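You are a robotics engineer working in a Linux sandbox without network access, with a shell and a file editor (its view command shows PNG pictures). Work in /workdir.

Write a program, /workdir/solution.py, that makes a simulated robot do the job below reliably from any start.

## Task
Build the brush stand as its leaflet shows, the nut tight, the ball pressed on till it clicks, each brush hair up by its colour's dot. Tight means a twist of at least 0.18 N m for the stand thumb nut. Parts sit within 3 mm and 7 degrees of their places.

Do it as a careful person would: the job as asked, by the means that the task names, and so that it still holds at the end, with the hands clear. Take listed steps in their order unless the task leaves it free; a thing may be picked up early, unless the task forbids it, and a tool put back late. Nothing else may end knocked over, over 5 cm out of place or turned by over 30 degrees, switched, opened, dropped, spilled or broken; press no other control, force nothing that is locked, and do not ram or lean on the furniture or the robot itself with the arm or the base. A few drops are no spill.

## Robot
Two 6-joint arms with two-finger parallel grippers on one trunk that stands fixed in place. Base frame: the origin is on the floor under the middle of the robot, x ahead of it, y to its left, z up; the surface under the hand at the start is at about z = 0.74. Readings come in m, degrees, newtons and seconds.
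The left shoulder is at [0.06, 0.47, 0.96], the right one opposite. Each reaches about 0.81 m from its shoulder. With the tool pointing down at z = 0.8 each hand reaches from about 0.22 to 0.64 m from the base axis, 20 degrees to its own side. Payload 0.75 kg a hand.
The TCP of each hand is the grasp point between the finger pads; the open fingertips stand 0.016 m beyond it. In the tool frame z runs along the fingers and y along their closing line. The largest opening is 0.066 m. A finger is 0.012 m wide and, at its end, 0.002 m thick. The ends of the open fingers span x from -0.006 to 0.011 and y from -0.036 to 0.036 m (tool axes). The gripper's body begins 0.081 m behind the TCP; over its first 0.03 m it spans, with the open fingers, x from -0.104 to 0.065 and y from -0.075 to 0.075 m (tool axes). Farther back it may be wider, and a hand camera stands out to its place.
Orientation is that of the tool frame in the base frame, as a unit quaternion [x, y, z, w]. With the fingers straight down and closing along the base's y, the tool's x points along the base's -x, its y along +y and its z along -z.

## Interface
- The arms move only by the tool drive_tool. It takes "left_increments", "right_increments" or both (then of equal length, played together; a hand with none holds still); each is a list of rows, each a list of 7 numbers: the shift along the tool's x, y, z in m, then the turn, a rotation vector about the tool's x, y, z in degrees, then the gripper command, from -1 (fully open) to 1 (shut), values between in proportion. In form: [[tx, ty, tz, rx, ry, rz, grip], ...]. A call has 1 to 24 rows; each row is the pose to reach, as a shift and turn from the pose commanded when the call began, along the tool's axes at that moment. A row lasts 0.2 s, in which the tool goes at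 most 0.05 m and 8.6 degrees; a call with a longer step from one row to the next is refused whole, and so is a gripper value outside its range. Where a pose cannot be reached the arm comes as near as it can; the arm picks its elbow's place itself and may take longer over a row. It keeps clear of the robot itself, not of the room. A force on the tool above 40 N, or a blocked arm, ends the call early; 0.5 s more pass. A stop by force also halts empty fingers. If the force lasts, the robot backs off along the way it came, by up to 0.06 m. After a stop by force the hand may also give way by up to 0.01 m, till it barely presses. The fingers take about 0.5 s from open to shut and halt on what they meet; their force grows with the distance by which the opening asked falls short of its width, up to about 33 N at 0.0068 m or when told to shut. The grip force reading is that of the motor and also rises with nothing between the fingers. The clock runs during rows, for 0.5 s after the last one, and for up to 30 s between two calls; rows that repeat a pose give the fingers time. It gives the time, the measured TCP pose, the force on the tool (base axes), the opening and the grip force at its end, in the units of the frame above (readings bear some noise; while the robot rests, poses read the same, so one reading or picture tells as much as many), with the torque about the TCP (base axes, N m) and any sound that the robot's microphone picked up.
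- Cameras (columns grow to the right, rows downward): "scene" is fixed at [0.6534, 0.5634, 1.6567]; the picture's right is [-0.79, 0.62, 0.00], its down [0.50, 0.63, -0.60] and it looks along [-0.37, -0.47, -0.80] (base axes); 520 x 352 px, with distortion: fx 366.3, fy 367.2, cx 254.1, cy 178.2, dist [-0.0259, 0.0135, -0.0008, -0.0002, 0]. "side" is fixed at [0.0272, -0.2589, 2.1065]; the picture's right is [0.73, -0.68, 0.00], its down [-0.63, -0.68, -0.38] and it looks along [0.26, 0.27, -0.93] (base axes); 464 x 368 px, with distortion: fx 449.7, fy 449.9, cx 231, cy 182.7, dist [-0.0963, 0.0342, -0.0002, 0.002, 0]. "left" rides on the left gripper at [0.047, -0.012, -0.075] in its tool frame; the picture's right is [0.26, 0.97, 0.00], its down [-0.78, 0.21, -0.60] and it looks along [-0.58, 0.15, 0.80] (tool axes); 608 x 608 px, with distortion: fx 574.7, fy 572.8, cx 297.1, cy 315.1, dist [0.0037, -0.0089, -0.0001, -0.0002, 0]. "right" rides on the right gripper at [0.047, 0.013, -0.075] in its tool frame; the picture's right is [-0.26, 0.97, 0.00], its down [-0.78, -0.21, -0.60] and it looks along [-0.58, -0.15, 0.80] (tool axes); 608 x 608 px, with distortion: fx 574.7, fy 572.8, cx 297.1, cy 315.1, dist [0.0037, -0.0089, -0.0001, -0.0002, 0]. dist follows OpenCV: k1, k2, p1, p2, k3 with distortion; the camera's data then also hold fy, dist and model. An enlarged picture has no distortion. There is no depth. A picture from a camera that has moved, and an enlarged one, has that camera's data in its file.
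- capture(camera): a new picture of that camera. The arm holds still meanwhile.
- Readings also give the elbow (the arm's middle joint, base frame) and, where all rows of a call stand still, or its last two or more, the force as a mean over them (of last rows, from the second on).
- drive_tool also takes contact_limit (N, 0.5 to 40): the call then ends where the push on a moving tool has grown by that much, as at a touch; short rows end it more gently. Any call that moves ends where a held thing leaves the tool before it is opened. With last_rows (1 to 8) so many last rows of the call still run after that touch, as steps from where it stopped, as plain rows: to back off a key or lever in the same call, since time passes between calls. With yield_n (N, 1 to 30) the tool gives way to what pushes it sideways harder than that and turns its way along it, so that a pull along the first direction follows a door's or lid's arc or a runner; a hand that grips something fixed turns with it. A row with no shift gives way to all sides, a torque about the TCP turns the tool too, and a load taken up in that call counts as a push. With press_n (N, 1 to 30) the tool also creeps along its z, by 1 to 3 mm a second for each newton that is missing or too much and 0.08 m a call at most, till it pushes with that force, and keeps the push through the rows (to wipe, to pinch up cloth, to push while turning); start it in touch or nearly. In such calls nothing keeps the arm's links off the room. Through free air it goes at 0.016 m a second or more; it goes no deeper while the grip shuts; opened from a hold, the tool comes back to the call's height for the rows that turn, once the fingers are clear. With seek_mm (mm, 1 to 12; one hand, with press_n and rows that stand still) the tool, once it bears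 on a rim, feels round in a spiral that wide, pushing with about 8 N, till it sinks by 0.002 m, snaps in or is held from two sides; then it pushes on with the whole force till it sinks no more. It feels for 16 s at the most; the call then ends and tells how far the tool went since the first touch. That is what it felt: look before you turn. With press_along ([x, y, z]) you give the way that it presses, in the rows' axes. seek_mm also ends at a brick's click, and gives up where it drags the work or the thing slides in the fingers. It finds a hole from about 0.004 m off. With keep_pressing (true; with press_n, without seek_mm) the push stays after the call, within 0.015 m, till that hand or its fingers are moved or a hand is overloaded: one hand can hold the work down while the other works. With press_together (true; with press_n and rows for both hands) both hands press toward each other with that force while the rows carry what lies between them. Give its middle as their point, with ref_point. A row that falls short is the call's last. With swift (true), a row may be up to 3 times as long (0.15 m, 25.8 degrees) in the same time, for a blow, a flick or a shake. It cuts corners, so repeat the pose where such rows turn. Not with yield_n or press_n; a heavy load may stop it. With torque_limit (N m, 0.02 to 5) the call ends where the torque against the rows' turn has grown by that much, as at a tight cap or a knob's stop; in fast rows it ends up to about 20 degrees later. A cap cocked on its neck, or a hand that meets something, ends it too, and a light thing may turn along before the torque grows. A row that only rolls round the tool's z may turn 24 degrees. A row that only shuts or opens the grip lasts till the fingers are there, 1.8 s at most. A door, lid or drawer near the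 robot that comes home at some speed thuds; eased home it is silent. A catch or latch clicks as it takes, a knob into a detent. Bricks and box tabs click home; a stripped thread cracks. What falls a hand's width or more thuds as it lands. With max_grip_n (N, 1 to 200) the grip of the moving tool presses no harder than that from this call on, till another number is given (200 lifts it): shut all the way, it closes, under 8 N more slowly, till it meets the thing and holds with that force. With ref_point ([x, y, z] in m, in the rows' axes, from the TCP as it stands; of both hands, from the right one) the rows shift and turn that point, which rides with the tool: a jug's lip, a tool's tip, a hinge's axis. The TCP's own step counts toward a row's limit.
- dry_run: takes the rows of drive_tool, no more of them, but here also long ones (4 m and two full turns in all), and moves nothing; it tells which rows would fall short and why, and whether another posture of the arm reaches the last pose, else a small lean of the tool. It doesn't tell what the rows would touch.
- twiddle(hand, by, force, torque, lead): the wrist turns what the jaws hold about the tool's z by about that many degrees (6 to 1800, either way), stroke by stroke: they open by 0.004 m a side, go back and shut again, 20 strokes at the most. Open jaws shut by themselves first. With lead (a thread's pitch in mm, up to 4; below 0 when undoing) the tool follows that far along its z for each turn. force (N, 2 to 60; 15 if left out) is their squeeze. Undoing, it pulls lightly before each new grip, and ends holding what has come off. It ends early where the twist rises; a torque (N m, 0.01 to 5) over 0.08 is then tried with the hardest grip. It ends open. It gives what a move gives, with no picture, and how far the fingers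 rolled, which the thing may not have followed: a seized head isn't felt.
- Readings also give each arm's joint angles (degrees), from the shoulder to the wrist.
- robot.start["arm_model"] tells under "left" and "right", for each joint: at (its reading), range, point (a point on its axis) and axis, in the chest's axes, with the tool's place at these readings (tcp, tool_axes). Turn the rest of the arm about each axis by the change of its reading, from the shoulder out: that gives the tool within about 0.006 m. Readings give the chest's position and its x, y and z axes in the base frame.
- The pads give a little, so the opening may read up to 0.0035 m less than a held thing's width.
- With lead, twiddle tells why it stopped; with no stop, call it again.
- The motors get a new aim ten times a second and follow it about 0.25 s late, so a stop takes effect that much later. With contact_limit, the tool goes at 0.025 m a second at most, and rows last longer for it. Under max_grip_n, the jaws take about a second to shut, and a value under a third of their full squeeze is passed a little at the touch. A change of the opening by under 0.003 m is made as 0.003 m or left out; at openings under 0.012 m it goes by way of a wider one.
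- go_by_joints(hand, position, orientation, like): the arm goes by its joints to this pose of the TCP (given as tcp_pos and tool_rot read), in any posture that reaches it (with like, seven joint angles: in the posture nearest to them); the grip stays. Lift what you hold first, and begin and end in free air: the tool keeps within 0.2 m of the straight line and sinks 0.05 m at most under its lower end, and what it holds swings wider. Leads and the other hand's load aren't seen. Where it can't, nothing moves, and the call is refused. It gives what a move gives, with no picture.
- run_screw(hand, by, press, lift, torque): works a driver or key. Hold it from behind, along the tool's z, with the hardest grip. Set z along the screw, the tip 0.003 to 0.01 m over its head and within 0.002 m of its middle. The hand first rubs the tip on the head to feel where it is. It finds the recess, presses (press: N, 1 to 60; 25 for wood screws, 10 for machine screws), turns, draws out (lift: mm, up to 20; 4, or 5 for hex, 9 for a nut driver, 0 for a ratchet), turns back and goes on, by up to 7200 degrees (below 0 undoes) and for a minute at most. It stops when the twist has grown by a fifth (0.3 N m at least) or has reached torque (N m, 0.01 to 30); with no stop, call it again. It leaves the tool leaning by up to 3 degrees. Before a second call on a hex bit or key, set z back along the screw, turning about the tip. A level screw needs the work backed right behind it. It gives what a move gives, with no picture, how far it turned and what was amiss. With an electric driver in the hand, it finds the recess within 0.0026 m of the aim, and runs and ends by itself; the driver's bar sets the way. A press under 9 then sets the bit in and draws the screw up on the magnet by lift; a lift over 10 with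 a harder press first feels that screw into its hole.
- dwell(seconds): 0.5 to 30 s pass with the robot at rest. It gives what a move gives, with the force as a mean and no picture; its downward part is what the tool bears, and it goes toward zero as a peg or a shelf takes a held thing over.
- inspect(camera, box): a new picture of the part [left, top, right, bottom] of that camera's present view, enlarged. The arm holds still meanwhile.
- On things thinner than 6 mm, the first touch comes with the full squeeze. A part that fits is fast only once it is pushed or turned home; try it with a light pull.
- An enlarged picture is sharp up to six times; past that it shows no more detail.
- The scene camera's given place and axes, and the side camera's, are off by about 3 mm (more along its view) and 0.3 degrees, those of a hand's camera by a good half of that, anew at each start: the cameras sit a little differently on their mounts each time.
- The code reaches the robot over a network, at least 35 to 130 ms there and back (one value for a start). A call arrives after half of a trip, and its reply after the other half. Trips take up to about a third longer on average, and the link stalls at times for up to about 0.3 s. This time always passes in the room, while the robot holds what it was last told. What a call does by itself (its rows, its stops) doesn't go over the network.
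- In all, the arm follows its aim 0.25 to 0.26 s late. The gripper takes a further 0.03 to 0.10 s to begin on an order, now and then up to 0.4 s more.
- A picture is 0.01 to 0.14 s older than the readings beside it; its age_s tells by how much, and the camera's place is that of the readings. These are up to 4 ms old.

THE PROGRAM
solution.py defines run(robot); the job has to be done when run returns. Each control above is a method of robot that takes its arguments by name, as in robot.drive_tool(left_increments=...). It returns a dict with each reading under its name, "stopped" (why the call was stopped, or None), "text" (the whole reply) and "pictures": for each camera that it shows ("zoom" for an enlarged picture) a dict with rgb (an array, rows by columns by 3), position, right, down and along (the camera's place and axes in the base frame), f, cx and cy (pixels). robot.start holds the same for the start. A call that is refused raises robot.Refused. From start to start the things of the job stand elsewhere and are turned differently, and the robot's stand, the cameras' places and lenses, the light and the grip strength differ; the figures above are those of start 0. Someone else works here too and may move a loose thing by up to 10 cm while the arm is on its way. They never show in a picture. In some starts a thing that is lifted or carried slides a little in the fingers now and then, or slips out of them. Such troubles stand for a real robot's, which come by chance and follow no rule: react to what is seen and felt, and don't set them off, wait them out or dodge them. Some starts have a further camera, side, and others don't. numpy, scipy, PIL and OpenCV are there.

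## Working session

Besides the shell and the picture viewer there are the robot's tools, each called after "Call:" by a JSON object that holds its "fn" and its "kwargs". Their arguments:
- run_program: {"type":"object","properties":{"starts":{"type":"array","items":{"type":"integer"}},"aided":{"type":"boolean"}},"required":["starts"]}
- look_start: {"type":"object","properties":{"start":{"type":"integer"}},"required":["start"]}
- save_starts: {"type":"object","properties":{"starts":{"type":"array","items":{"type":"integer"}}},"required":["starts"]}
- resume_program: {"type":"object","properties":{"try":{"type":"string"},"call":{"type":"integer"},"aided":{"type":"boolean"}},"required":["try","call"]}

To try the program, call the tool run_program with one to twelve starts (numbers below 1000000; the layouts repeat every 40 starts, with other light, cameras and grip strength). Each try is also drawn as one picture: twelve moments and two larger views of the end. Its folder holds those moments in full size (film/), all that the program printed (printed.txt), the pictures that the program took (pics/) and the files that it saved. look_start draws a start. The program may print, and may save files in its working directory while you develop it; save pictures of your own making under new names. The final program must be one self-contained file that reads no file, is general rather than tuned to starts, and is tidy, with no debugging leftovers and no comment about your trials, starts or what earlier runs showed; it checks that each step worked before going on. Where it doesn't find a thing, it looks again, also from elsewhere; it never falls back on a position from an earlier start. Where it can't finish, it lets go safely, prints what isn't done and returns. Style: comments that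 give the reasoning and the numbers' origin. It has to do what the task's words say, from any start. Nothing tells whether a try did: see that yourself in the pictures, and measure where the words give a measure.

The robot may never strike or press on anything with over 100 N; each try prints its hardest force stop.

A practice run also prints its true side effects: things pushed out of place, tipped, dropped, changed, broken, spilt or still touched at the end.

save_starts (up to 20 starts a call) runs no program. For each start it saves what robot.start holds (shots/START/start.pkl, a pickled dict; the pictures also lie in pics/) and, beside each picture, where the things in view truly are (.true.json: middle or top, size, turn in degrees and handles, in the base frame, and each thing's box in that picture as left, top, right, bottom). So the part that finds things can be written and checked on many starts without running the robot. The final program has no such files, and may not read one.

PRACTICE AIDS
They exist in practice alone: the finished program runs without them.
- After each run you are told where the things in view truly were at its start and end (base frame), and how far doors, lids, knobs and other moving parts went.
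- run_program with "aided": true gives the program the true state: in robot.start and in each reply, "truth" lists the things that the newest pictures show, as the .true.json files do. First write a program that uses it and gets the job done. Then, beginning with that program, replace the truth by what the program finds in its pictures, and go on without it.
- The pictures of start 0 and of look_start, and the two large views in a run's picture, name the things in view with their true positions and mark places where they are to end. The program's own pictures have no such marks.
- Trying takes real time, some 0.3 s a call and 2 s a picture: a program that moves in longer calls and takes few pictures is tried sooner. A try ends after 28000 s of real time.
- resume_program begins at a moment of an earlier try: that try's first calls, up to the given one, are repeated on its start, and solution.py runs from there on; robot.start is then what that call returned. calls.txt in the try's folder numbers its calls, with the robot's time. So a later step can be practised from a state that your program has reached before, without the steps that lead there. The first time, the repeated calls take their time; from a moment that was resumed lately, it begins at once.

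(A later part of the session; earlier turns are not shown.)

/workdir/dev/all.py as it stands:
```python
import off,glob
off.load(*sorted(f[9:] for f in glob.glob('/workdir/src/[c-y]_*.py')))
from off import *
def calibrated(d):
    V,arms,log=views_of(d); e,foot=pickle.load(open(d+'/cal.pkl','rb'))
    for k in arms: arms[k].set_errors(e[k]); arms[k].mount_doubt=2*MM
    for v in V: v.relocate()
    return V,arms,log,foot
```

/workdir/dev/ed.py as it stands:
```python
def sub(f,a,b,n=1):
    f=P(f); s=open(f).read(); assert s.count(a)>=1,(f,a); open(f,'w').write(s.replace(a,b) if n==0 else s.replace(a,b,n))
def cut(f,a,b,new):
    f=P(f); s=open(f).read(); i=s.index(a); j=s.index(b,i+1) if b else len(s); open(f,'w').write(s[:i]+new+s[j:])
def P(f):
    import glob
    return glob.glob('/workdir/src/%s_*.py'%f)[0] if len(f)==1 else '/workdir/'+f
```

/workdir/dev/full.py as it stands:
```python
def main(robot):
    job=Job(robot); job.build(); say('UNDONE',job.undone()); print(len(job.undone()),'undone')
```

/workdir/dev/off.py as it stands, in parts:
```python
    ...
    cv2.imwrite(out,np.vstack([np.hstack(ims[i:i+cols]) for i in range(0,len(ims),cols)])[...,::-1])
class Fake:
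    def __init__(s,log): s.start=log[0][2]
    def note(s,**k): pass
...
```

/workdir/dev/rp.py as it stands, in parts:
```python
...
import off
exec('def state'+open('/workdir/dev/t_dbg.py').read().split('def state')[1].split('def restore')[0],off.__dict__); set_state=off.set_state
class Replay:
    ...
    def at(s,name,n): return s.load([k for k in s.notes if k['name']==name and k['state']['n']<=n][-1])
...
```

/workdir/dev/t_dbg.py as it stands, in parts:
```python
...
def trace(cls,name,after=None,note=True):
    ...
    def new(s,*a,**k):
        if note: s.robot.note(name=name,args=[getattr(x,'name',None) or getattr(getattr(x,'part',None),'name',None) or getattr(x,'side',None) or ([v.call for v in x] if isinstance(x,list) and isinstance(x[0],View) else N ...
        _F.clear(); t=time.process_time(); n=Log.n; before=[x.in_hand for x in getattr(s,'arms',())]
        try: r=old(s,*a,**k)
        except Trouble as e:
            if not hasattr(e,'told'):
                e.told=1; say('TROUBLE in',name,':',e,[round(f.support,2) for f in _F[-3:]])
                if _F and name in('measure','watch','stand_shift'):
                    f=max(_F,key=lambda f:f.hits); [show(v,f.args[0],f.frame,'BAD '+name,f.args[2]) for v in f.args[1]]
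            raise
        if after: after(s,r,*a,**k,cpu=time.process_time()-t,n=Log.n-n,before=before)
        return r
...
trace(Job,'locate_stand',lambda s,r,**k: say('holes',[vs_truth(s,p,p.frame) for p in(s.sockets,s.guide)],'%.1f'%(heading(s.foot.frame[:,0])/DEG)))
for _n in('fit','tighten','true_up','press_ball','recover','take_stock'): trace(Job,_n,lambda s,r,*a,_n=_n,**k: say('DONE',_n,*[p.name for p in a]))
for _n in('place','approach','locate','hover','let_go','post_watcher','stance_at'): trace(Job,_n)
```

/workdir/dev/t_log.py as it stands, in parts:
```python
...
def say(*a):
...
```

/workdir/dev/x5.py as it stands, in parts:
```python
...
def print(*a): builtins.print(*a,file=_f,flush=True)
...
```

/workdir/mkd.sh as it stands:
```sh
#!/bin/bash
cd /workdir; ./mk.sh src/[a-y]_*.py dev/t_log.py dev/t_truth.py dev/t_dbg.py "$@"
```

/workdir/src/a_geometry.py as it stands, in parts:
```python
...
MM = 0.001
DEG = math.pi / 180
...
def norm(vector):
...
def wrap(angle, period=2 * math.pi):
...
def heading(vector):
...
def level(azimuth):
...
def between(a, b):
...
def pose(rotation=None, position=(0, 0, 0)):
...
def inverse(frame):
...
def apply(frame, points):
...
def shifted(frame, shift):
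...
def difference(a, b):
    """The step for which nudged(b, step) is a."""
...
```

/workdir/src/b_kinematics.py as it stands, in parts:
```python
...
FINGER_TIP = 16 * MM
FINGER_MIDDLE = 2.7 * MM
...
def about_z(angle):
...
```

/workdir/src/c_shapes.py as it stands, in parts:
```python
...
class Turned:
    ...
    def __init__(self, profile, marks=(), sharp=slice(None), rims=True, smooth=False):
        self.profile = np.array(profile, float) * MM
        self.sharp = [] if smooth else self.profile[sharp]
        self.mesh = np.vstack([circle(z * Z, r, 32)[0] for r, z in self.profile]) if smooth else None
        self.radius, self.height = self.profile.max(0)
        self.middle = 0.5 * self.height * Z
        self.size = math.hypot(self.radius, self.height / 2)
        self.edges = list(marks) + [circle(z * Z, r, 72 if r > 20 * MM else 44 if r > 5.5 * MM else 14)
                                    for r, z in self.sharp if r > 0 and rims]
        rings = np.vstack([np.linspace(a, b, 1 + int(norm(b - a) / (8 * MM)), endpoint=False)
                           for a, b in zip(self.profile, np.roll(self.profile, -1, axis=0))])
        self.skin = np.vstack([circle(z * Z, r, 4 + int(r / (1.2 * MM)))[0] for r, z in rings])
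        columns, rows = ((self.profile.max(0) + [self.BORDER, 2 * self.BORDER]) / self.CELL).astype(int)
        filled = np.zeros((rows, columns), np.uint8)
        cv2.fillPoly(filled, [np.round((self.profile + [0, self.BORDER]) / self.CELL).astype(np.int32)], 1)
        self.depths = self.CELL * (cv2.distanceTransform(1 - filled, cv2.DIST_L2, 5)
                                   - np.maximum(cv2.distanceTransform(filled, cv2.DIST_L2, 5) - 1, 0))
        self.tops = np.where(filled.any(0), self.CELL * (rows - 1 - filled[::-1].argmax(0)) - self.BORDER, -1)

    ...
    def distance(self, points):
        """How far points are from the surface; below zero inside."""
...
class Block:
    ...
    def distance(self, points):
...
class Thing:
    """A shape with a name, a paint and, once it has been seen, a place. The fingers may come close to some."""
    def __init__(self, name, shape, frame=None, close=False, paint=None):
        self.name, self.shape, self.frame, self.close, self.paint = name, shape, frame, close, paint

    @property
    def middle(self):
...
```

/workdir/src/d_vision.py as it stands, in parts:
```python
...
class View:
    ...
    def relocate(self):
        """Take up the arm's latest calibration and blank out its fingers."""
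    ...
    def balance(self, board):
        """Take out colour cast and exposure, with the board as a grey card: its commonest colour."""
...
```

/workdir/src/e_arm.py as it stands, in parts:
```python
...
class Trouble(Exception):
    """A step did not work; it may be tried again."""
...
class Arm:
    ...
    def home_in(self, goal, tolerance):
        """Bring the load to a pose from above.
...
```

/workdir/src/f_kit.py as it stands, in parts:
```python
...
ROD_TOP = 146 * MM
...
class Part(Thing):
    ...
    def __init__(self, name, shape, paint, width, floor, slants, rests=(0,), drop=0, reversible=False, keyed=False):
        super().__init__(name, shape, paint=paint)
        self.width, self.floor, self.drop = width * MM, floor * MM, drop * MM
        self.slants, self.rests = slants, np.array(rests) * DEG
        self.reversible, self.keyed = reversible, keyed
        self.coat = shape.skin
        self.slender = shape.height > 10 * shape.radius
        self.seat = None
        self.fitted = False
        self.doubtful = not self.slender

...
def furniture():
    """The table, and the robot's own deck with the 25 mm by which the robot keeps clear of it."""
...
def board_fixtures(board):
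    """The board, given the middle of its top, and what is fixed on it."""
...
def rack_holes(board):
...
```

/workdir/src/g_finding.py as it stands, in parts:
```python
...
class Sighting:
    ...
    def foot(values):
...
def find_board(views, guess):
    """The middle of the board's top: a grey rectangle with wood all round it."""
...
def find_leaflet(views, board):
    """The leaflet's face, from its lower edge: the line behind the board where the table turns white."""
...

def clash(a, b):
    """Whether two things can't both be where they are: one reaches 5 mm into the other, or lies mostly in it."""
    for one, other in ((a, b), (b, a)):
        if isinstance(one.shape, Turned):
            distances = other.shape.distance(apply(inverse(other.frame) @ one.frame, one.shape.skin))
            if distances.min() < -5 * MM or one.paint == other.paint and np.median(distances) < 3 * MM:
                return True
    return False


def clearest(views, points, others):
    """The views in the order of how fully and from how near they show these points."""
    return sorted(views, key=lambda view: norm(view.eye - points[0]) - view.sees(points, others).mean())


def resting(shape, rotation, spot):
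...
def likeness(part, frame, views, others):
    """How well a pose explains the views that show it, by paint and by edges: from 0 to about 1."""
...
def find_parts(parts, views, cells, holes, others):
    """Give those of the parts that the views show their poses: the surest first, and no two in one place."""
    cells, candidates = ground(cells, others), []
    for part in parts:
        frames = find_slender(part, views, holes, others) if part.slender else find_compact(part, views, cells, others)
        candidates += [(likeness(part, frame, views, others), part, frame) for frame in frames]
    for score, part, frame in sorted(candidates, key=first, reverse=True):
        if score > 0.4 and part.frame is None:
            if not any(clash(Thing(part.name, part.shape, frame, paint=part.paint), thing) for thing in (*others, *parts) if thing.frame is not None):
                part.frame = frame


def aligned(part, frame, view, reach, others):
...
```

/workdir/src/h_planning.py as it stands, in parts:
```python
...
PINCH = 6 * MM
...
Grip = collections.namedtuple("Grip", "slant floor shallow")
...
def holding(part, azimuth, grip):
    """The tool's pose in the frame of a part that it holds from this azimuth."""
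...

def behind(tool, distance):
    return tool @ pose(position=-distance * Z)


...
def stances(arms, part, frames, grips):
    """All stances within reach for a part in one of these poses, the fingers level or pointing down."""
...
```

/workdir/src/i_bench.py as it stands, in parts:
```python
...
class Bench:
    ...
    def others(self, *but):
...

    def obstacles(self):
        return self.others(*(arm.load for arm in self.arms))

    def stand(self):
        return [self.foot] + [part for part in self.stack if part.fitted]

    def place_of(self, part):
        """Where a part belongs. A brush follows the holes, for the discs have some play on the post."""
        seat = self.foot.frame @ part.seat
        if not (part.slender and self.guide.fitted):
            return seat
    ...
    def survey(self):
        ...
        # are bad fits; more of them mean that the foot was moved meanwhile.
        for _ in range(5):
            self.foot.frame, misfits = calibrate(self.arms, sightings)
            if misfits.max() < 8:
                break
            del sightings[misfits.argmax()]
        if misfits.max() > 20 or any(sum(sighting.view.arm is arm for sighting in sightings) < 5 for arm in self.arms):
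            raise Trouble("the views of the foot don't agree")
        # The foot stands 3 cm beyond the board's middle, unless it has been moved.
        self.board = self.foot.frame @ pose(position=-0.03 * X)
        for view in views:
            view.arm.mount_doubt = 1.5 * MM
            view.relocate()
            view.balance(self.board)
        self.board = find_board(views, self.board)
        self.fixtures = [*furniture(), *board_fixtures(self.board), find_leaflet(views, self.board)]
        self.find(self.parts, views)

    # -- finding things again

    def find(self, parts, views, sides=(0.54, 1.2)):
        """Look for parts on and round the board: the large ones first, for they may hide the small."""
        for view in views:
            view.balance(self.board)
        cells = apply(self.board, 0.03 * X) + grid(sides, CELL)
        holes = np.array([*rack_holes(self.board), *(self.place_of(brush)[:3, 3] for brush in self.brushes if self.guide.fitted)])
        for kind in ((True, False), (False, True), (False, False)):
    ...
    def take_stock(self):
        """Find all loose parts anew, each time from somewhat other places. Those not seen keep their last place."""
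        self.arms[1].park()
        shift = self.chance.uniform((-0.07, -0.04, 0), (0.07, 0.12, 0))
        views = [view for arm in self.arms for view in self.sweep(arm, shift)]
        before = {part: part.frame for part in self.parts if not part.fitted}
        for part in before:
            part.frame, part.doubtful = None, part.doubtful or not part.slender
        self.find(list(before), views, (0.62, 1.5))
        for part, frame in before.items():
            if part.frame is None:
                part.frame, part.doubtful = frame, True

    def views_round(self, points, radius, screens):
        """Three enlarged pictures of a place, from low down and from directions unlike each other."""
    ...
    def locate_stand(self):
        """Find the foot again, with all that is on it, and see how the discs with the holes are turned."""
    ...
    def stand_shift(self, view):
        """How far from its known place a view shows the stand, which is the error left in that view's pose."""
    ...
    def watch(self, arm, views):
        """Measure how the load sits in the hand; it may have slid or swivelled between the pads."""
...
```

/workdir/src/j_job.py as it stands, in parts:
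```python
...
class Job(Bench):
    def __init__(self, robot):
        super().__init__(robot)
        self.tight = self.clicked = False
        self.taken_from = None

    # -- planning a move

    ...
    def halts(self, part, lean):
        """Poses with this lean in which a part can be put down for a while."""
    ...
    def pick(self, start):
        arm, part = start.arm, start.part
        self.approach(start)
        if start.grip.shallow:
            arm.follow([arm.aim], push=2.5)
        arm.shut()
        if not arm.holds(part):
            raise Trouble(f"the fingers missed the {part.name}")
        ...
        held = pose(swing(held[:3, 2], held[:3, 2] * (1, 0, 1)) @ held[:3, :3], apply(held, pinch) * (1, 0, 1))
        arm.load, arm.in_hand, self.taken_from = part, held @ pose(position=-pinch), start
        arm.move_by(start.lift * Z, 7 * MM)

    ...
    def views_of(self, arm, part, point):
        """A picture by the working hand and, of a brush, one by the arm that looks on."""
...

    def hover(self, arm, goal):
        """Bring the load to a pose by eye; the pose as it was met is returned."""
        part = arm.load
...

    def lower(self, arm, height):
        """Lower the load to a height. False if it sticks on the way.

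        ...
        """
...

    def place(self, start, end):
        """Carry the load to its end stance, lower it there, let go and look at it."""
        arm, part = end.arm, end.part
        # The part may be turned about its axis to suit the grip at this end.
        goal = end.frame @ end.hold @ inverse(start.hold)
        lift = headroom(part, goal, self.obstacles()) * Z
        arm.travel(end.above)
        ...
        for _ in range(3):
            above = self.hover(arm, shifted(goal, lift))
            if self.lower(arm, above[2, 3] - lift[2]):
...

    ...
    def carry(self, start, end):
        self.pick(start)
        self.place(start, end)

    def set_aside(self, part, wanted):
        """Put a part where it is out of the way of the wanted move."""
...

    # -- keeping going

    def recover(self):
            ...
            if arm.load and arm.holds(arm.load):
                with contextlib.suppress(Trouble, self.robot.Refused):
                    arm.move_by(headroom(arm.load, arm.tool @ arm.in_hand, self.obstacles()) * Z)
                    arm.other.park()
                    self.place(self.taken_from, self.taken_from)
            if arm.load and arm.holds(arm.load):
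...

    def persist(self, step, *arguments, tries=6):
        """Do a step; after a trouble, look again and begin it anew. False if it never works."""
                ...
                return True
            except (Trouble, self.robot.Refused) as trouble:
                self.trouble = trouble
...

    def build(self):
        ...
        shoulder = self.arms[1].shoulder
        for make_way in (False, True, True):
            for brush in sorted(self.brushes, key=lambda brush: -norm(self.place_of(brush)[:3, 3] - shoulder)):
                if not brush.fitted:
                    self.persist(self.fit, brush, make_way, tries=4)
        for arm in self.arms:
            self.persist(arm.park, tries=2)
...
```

```bash
cd /workdir && cat > /tmp/e1.py <<'E'
from ed import *
sub('c','''        self.size = math.hypot(self.radius, self.height / 2)
''','''        self.size = math.hypot(self.radius, self.height / 2)
''')
sub('c','''        self.name, self.shape, self.frame, self.close, self.paint = name, shape, frame, close, paint
''','''        self.name, self.shape, self.frame, self.close, self.paint = name, shape, frame, close, paint
        self.slender = isinstance(shape, Turned) and shape.height > 10 * shape.radius
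''')
sub('f','''        self.slender = shape.height > 10 * shape.radius
''','')
cut('g','def clash(','def clearest(','''def clash(a, b):
    """Whether two things can't both be where they are: one lies mostly in the other, or reaches 5 mm into it.

    A brush may do the latter, for the shapes lack the holes that it stands in.
    """
    for one, other in ((a, b), (b, a)):
        if isinstance(one.shape, Turned):
            distances = other.shape.distance(apply(inverse(other.frame) @ one.frame, one.shape.skin))
            if (one.paint == other.paint and np.median(distances) < 3 * MM
                    or distances.min() < -5 * MM and not (a.slender or b.slender)):
                return True
    return False


''')
sub('g','''        if score > 0.4 and part.frame is None:
            if not any(clash(Thing(part.name, part.shape, frame, paint=part.paint), thing) for thing in (*others, *parts) if thing.frame is not None):
                part.frame = frame
''','''        if score > 0.4 and part.frame is None:
            found = Thing(part.name, part.shape, frame, paint=part.paint)
            if not any(clash(found, thing) for thing in (*others, *parts) if thing.frame is not None):
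                part.frame = frame
''')
cut('i','    def obstacles(self):','    def stand(self):','''    def obstacles(self):
        """All that stands in the arms' way. While a brush is missing, it may be in any empty hole of the racks."""
        things = self.others(*(arm.load for arm in self.arms))
        missing = [brush for brush in self.brushes if brush.frame is None]
        if missing and self.board is not None:
            things += [Thing("unseen brush", missing[0].shape, pose(position=hole)) for hole in rack_holes(self.board)
                       if not any(thing.slender and norm((thing.frame[:3, 3] - hole)[:2]) < 0.02 for thing in self.others())]
        return things

''')
cut('i','        # The foot stands 3 cm beyond','    # -- finding things again','''        # The foot stands 3 cm beyond the board's middle, unless it has been moved.
        board = self.foot.frame @ pose(position=-0.03 * X)
        for view in views:
            view.arm.mount_doubt = 1.5 * MM
            view.relocate()
        self.find_fixtures(views, board)
        self.find(self.parts, views)

    def find_fixtures(self, views, board):
        for view in views:
            view.balance(board)
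        self.board = find_board(views, board)
        self.fixtures = [*furniture(), *board_fixtures(self.board), find_leaflet(views, self.board)]

''')
sub('i','''        self.find(list(before), views, (0.62, 1.5))
''','''        self.find_fixtures(views, self.board)
        self.find(list(before), views, (0.62, 1.5))
''')
sub('h','''def behind(tool, distance):''','''def grip_of(in_hand):
    """The azimuth and grip nearest to how a part sits in the hand."""
    tool = inverse(in_hand)
    azimuth = heading(tool[:, 1]) - math.pi / 2
    slant = math.atan2(tool[:3, 2] @ level(azimuth), -tool[2, 2])
    height = apply(tool, (FINGER_MIDDLE, 0, FINGER_TIP - PINCH))[2]
    return azimuth / DEG, Grip(slant / DEG, height - PINCH * abs(math.cos(slant)) - 5.6 * MM * abs(math.sin(slant)), True)


def behind(tool, distance):''')
sub('j','''        arm.load, arm.in_hand, self.taken_from = part, held @ pose(position=-pinch), start
''','''        arm.load, arm.in_hand, self.taken_from = part, held @ pose(position=-pinch), start.frame
''')
cut('j','    def hover(self, arm, goal):','    def lower(','''    def hover(self, end, goal):
        """Bring the load to a pose by eye; the pose as it was met is returned."""
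        arm, part = end.arm, end.part
        at_stand = norm((goal - self.foot.frame)[:2, 3]) < 0.05
        # The rod's chamfer takes in a bore from 1.4 mm off, and the holes a brush's tip from 3 mm.
        tolerance = 1.5 * MM if part.slender else 0.9 * MM if at_stand else 4 * MM
        for _ in range(4):
            part.frame = arm.tool @ arm.in_hand
            views = self.views_of(arm, part, goal[:3, 3])
            self.watch(arm, views)
            # To make up for more than this, the hand would leave the room that was planned for it.
            if abs(wrap(grip_of(arm.in_hand)[1].slant - end.grip.slant, 360)) > 12:
                raise Trouble(f"the {part.name} has swivelled in the fingers")
            seen = shifted(goal, self.stand_shift(views[-1])) if at_stand else goal
            miss = difference(seen, part.frame)
            if norm(miss[:2]) < 1.2 * tolerance and abs(miss[2]) < 3 * MM and norm(miss[3:]) < 2.5 * DEG:
                break
            arm.home_in(seen, tolerance)
        return seen

''')
sub('j','''    def place(self, start, end):
        """Carry the load to its end stance, lower it there, let go and look at it."""''','''    def place(self, end, azimuth):
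        """Carry the load, held from this azimuth, to its end stance, lower it there, let go and look at it."""''')
sub('j','''        goal = end.frame @ end.hold @ inverse(start.hold)
''','''        goal = end.frame @ pose(about_z((end.azimuth - azimuth) * DEG))
''')
sub('j','self.hover(arm, shifted(goal, lift))','self.hover(end, shifted(goal, lift))')
sub('j','''        self.place(start, end)

''','''        self.place(end, start.azimuth)

    def put_down(self, arm):
        """Put a load down as it now sits in the hand: back where it was, or else at any halt."""
        part = arm.load
        azimuth, grip = grip_of(arm.in_hand)
        choices = [self.halts(part, lean) for lean in (*part.rests, between((arm.tool @ arm.in_hand)[:3, 2], Z))]
        # A nut or ball is better off on its flat than as it lay.
        choices.insert(part in (self.nut, self.ball), [self.taken_from])
        for frames in choices:
            for end in sorted(stances([arm], part, frames, [grip]), key=lambda end: end.strain):
                if end.crowding < math.inf:
                    return self.place(end, azimuth)

''')
sub('j','self.place(self.taken_from, self.taken_from)','self.put_down(arm)')
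sub('j','''    # -- keeping going
''','''    def review(self):
        """Look the stand over; a brush that doesn't show where it was left has to be found and fitted again."""
        self.locate_stand()
        views = self.views_round([apply(self.foot.frame, ROD_TOP * Z)], 0.1, [])
        for brush in self.brushes:
            if brush.fitted and likeness(brush, brush.frame, views, self.others(brush)) < 0.3:
                brush.fitted, brush.doubtful = False, True

    # -- keeping going
''')
sub('j','''        self.tight = self.clicked = False
''','''        self.tight = self.clicked = False
        # A picture in which next to nothing is found can leave a fit without a solution.
        self.mishaps = (Trouble, robot.Refused, ValueError, cv2.error)
''')
sub('j','contextlib.suppress(Trouble, self.robot.Refused)','contextlib.suppress(*self.mishaps)',0)
sub('j','except (Trouble, self.robot.Refused) as trouble:','except self.mishaps as trouble:')
sub('j','''        for make_way in (False, True, True):
            for brush in sorted(self.brushes, key=lambda brush: -norm(self.place_of(brush)[:3, 3] - shoulder)):
                if not brush.fitted:
                    self.persist(self.fit, brush, make_way, tries=4)
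''','''        for make_way in (False, True, True, True):
            loose = [brush for brush in self.brushes if not brush.fitted]
            for brush in sorted(loose, key=lambda brush: -norm(self.place_of(brush)[:3, 3] - shoulder)):
                self.persist(self.fit, brush, make_way, tries=3)
            if loose:
                self.persist(self.review, tries=2)
''')
sub('dev/t_dbg.py',"""        except Trouble as e:
""","""        except (Trouble,ValueError,cv2.error) as e:
            if not isinstance(e,Trouble) and not hasattr(e,'told'):
                import traceback; say('EXCEPTION',traceback.format_exc()[-600:])
""")
sub('dev/t_dbg.py',"'recover','take_stock'):","'recover','take_stock','review'):")
sub('dev/t_dbg.py',"'post_watcher','stance_at'):","'post_watcher','stance_at','put_down'):")
E
./py /tmp/e1.py && ./mkd.sh dev/full.py && cat > /tmp/t.py <<'E'
from rp import *
for r in ('040_start47','040_start24'):
    R=Replay(r); job,args=R.at('find',65); V=[v for v in R.views(0,65)]
    for p in job.parts: p.frame=None
    print(len(job.obstacles()))
    job.find(job.parts,V); print([p.name for p in job.parts if p.frame is None],len(job.obstacles()))
p=job.ball
for az,g in ((30,Grip(20,.003,False)),(200,Grip(-120,.005,False))): print(grip_of(inverse(holding(p,az,g))))
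E
./py /tmp/t.py
```

```text
Traceback (most recent call last):
  File "/tmp/t.py", line 3, in <module>
    R=Replay(r); job,args=R.at('find',65); V=[v for v in R.views(0,65)]
  File "/workdir/dev/rp.py", line 7, in __init__
    S,s.log=shots('/workdir/runs/'+run); s.S={x['call']:x for x in S}; s.job=Job(Fake(s.log))
                                                                             ~~~^^^^^^^^^^^^^
  File "src/j_job.py", line 10, in __init__
    self.mishaps = (Trouble, robot.Refused, ValueError, cv2.error)
                             ^^^^^^^^^^^^^
AttributeError: 'Fake' object has no attribute 'Refused'
```

```bash
cd /workdir && grep -n "class Fake" -A2 dev/*.py | head; grep -n "def world" -A8 dev/p1.py; sed -i 's/^class Fake:$/class Fake:\n    Refused=KeyError/' dev/off.py; ./py /tmp/t.py
```

```text
dev/off.py:23:class Fake:
dev/off.py-24-    def __init__(s,log): s.start=log[0][2]
dev/off.py-25-    def note(s,**k): pass
3:def world(n):
4-    st=pickle.load(open(f'/workdir/shots/{n}/start.pkl','rb')); T={}
5-    for f in glob.glob(f'/workdir/shots/{n}/pics/*.true.json'):
6-        j=json.load(open(f)); j=j if isinstance(j,list) else j.get('things',j)
7-        for t in j: T[t['name']]=t
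8-    t=T['brush stand foot']; foot=Thing('foot',foot_shape(),pose(about_z((t['yaw']+90)*DEG),(*t['centre'][:2],MAT)),True)
9-    P=stack_parts()+brush_parts()
10-    for p in P:
11-        t=[t for k,t in T.items() if p.name.replace(' brush','-handled') in k]
17
[] 25
17
['ball'] 24
(29.99999999999999, Grip(slant=20.0, floor=np.float64(0.0030000000000000044), shallow=True))
(-160.00000000000003, Grip(slant=-119.99999999999999, floor=np.float64(0.005), shallow=True))
```

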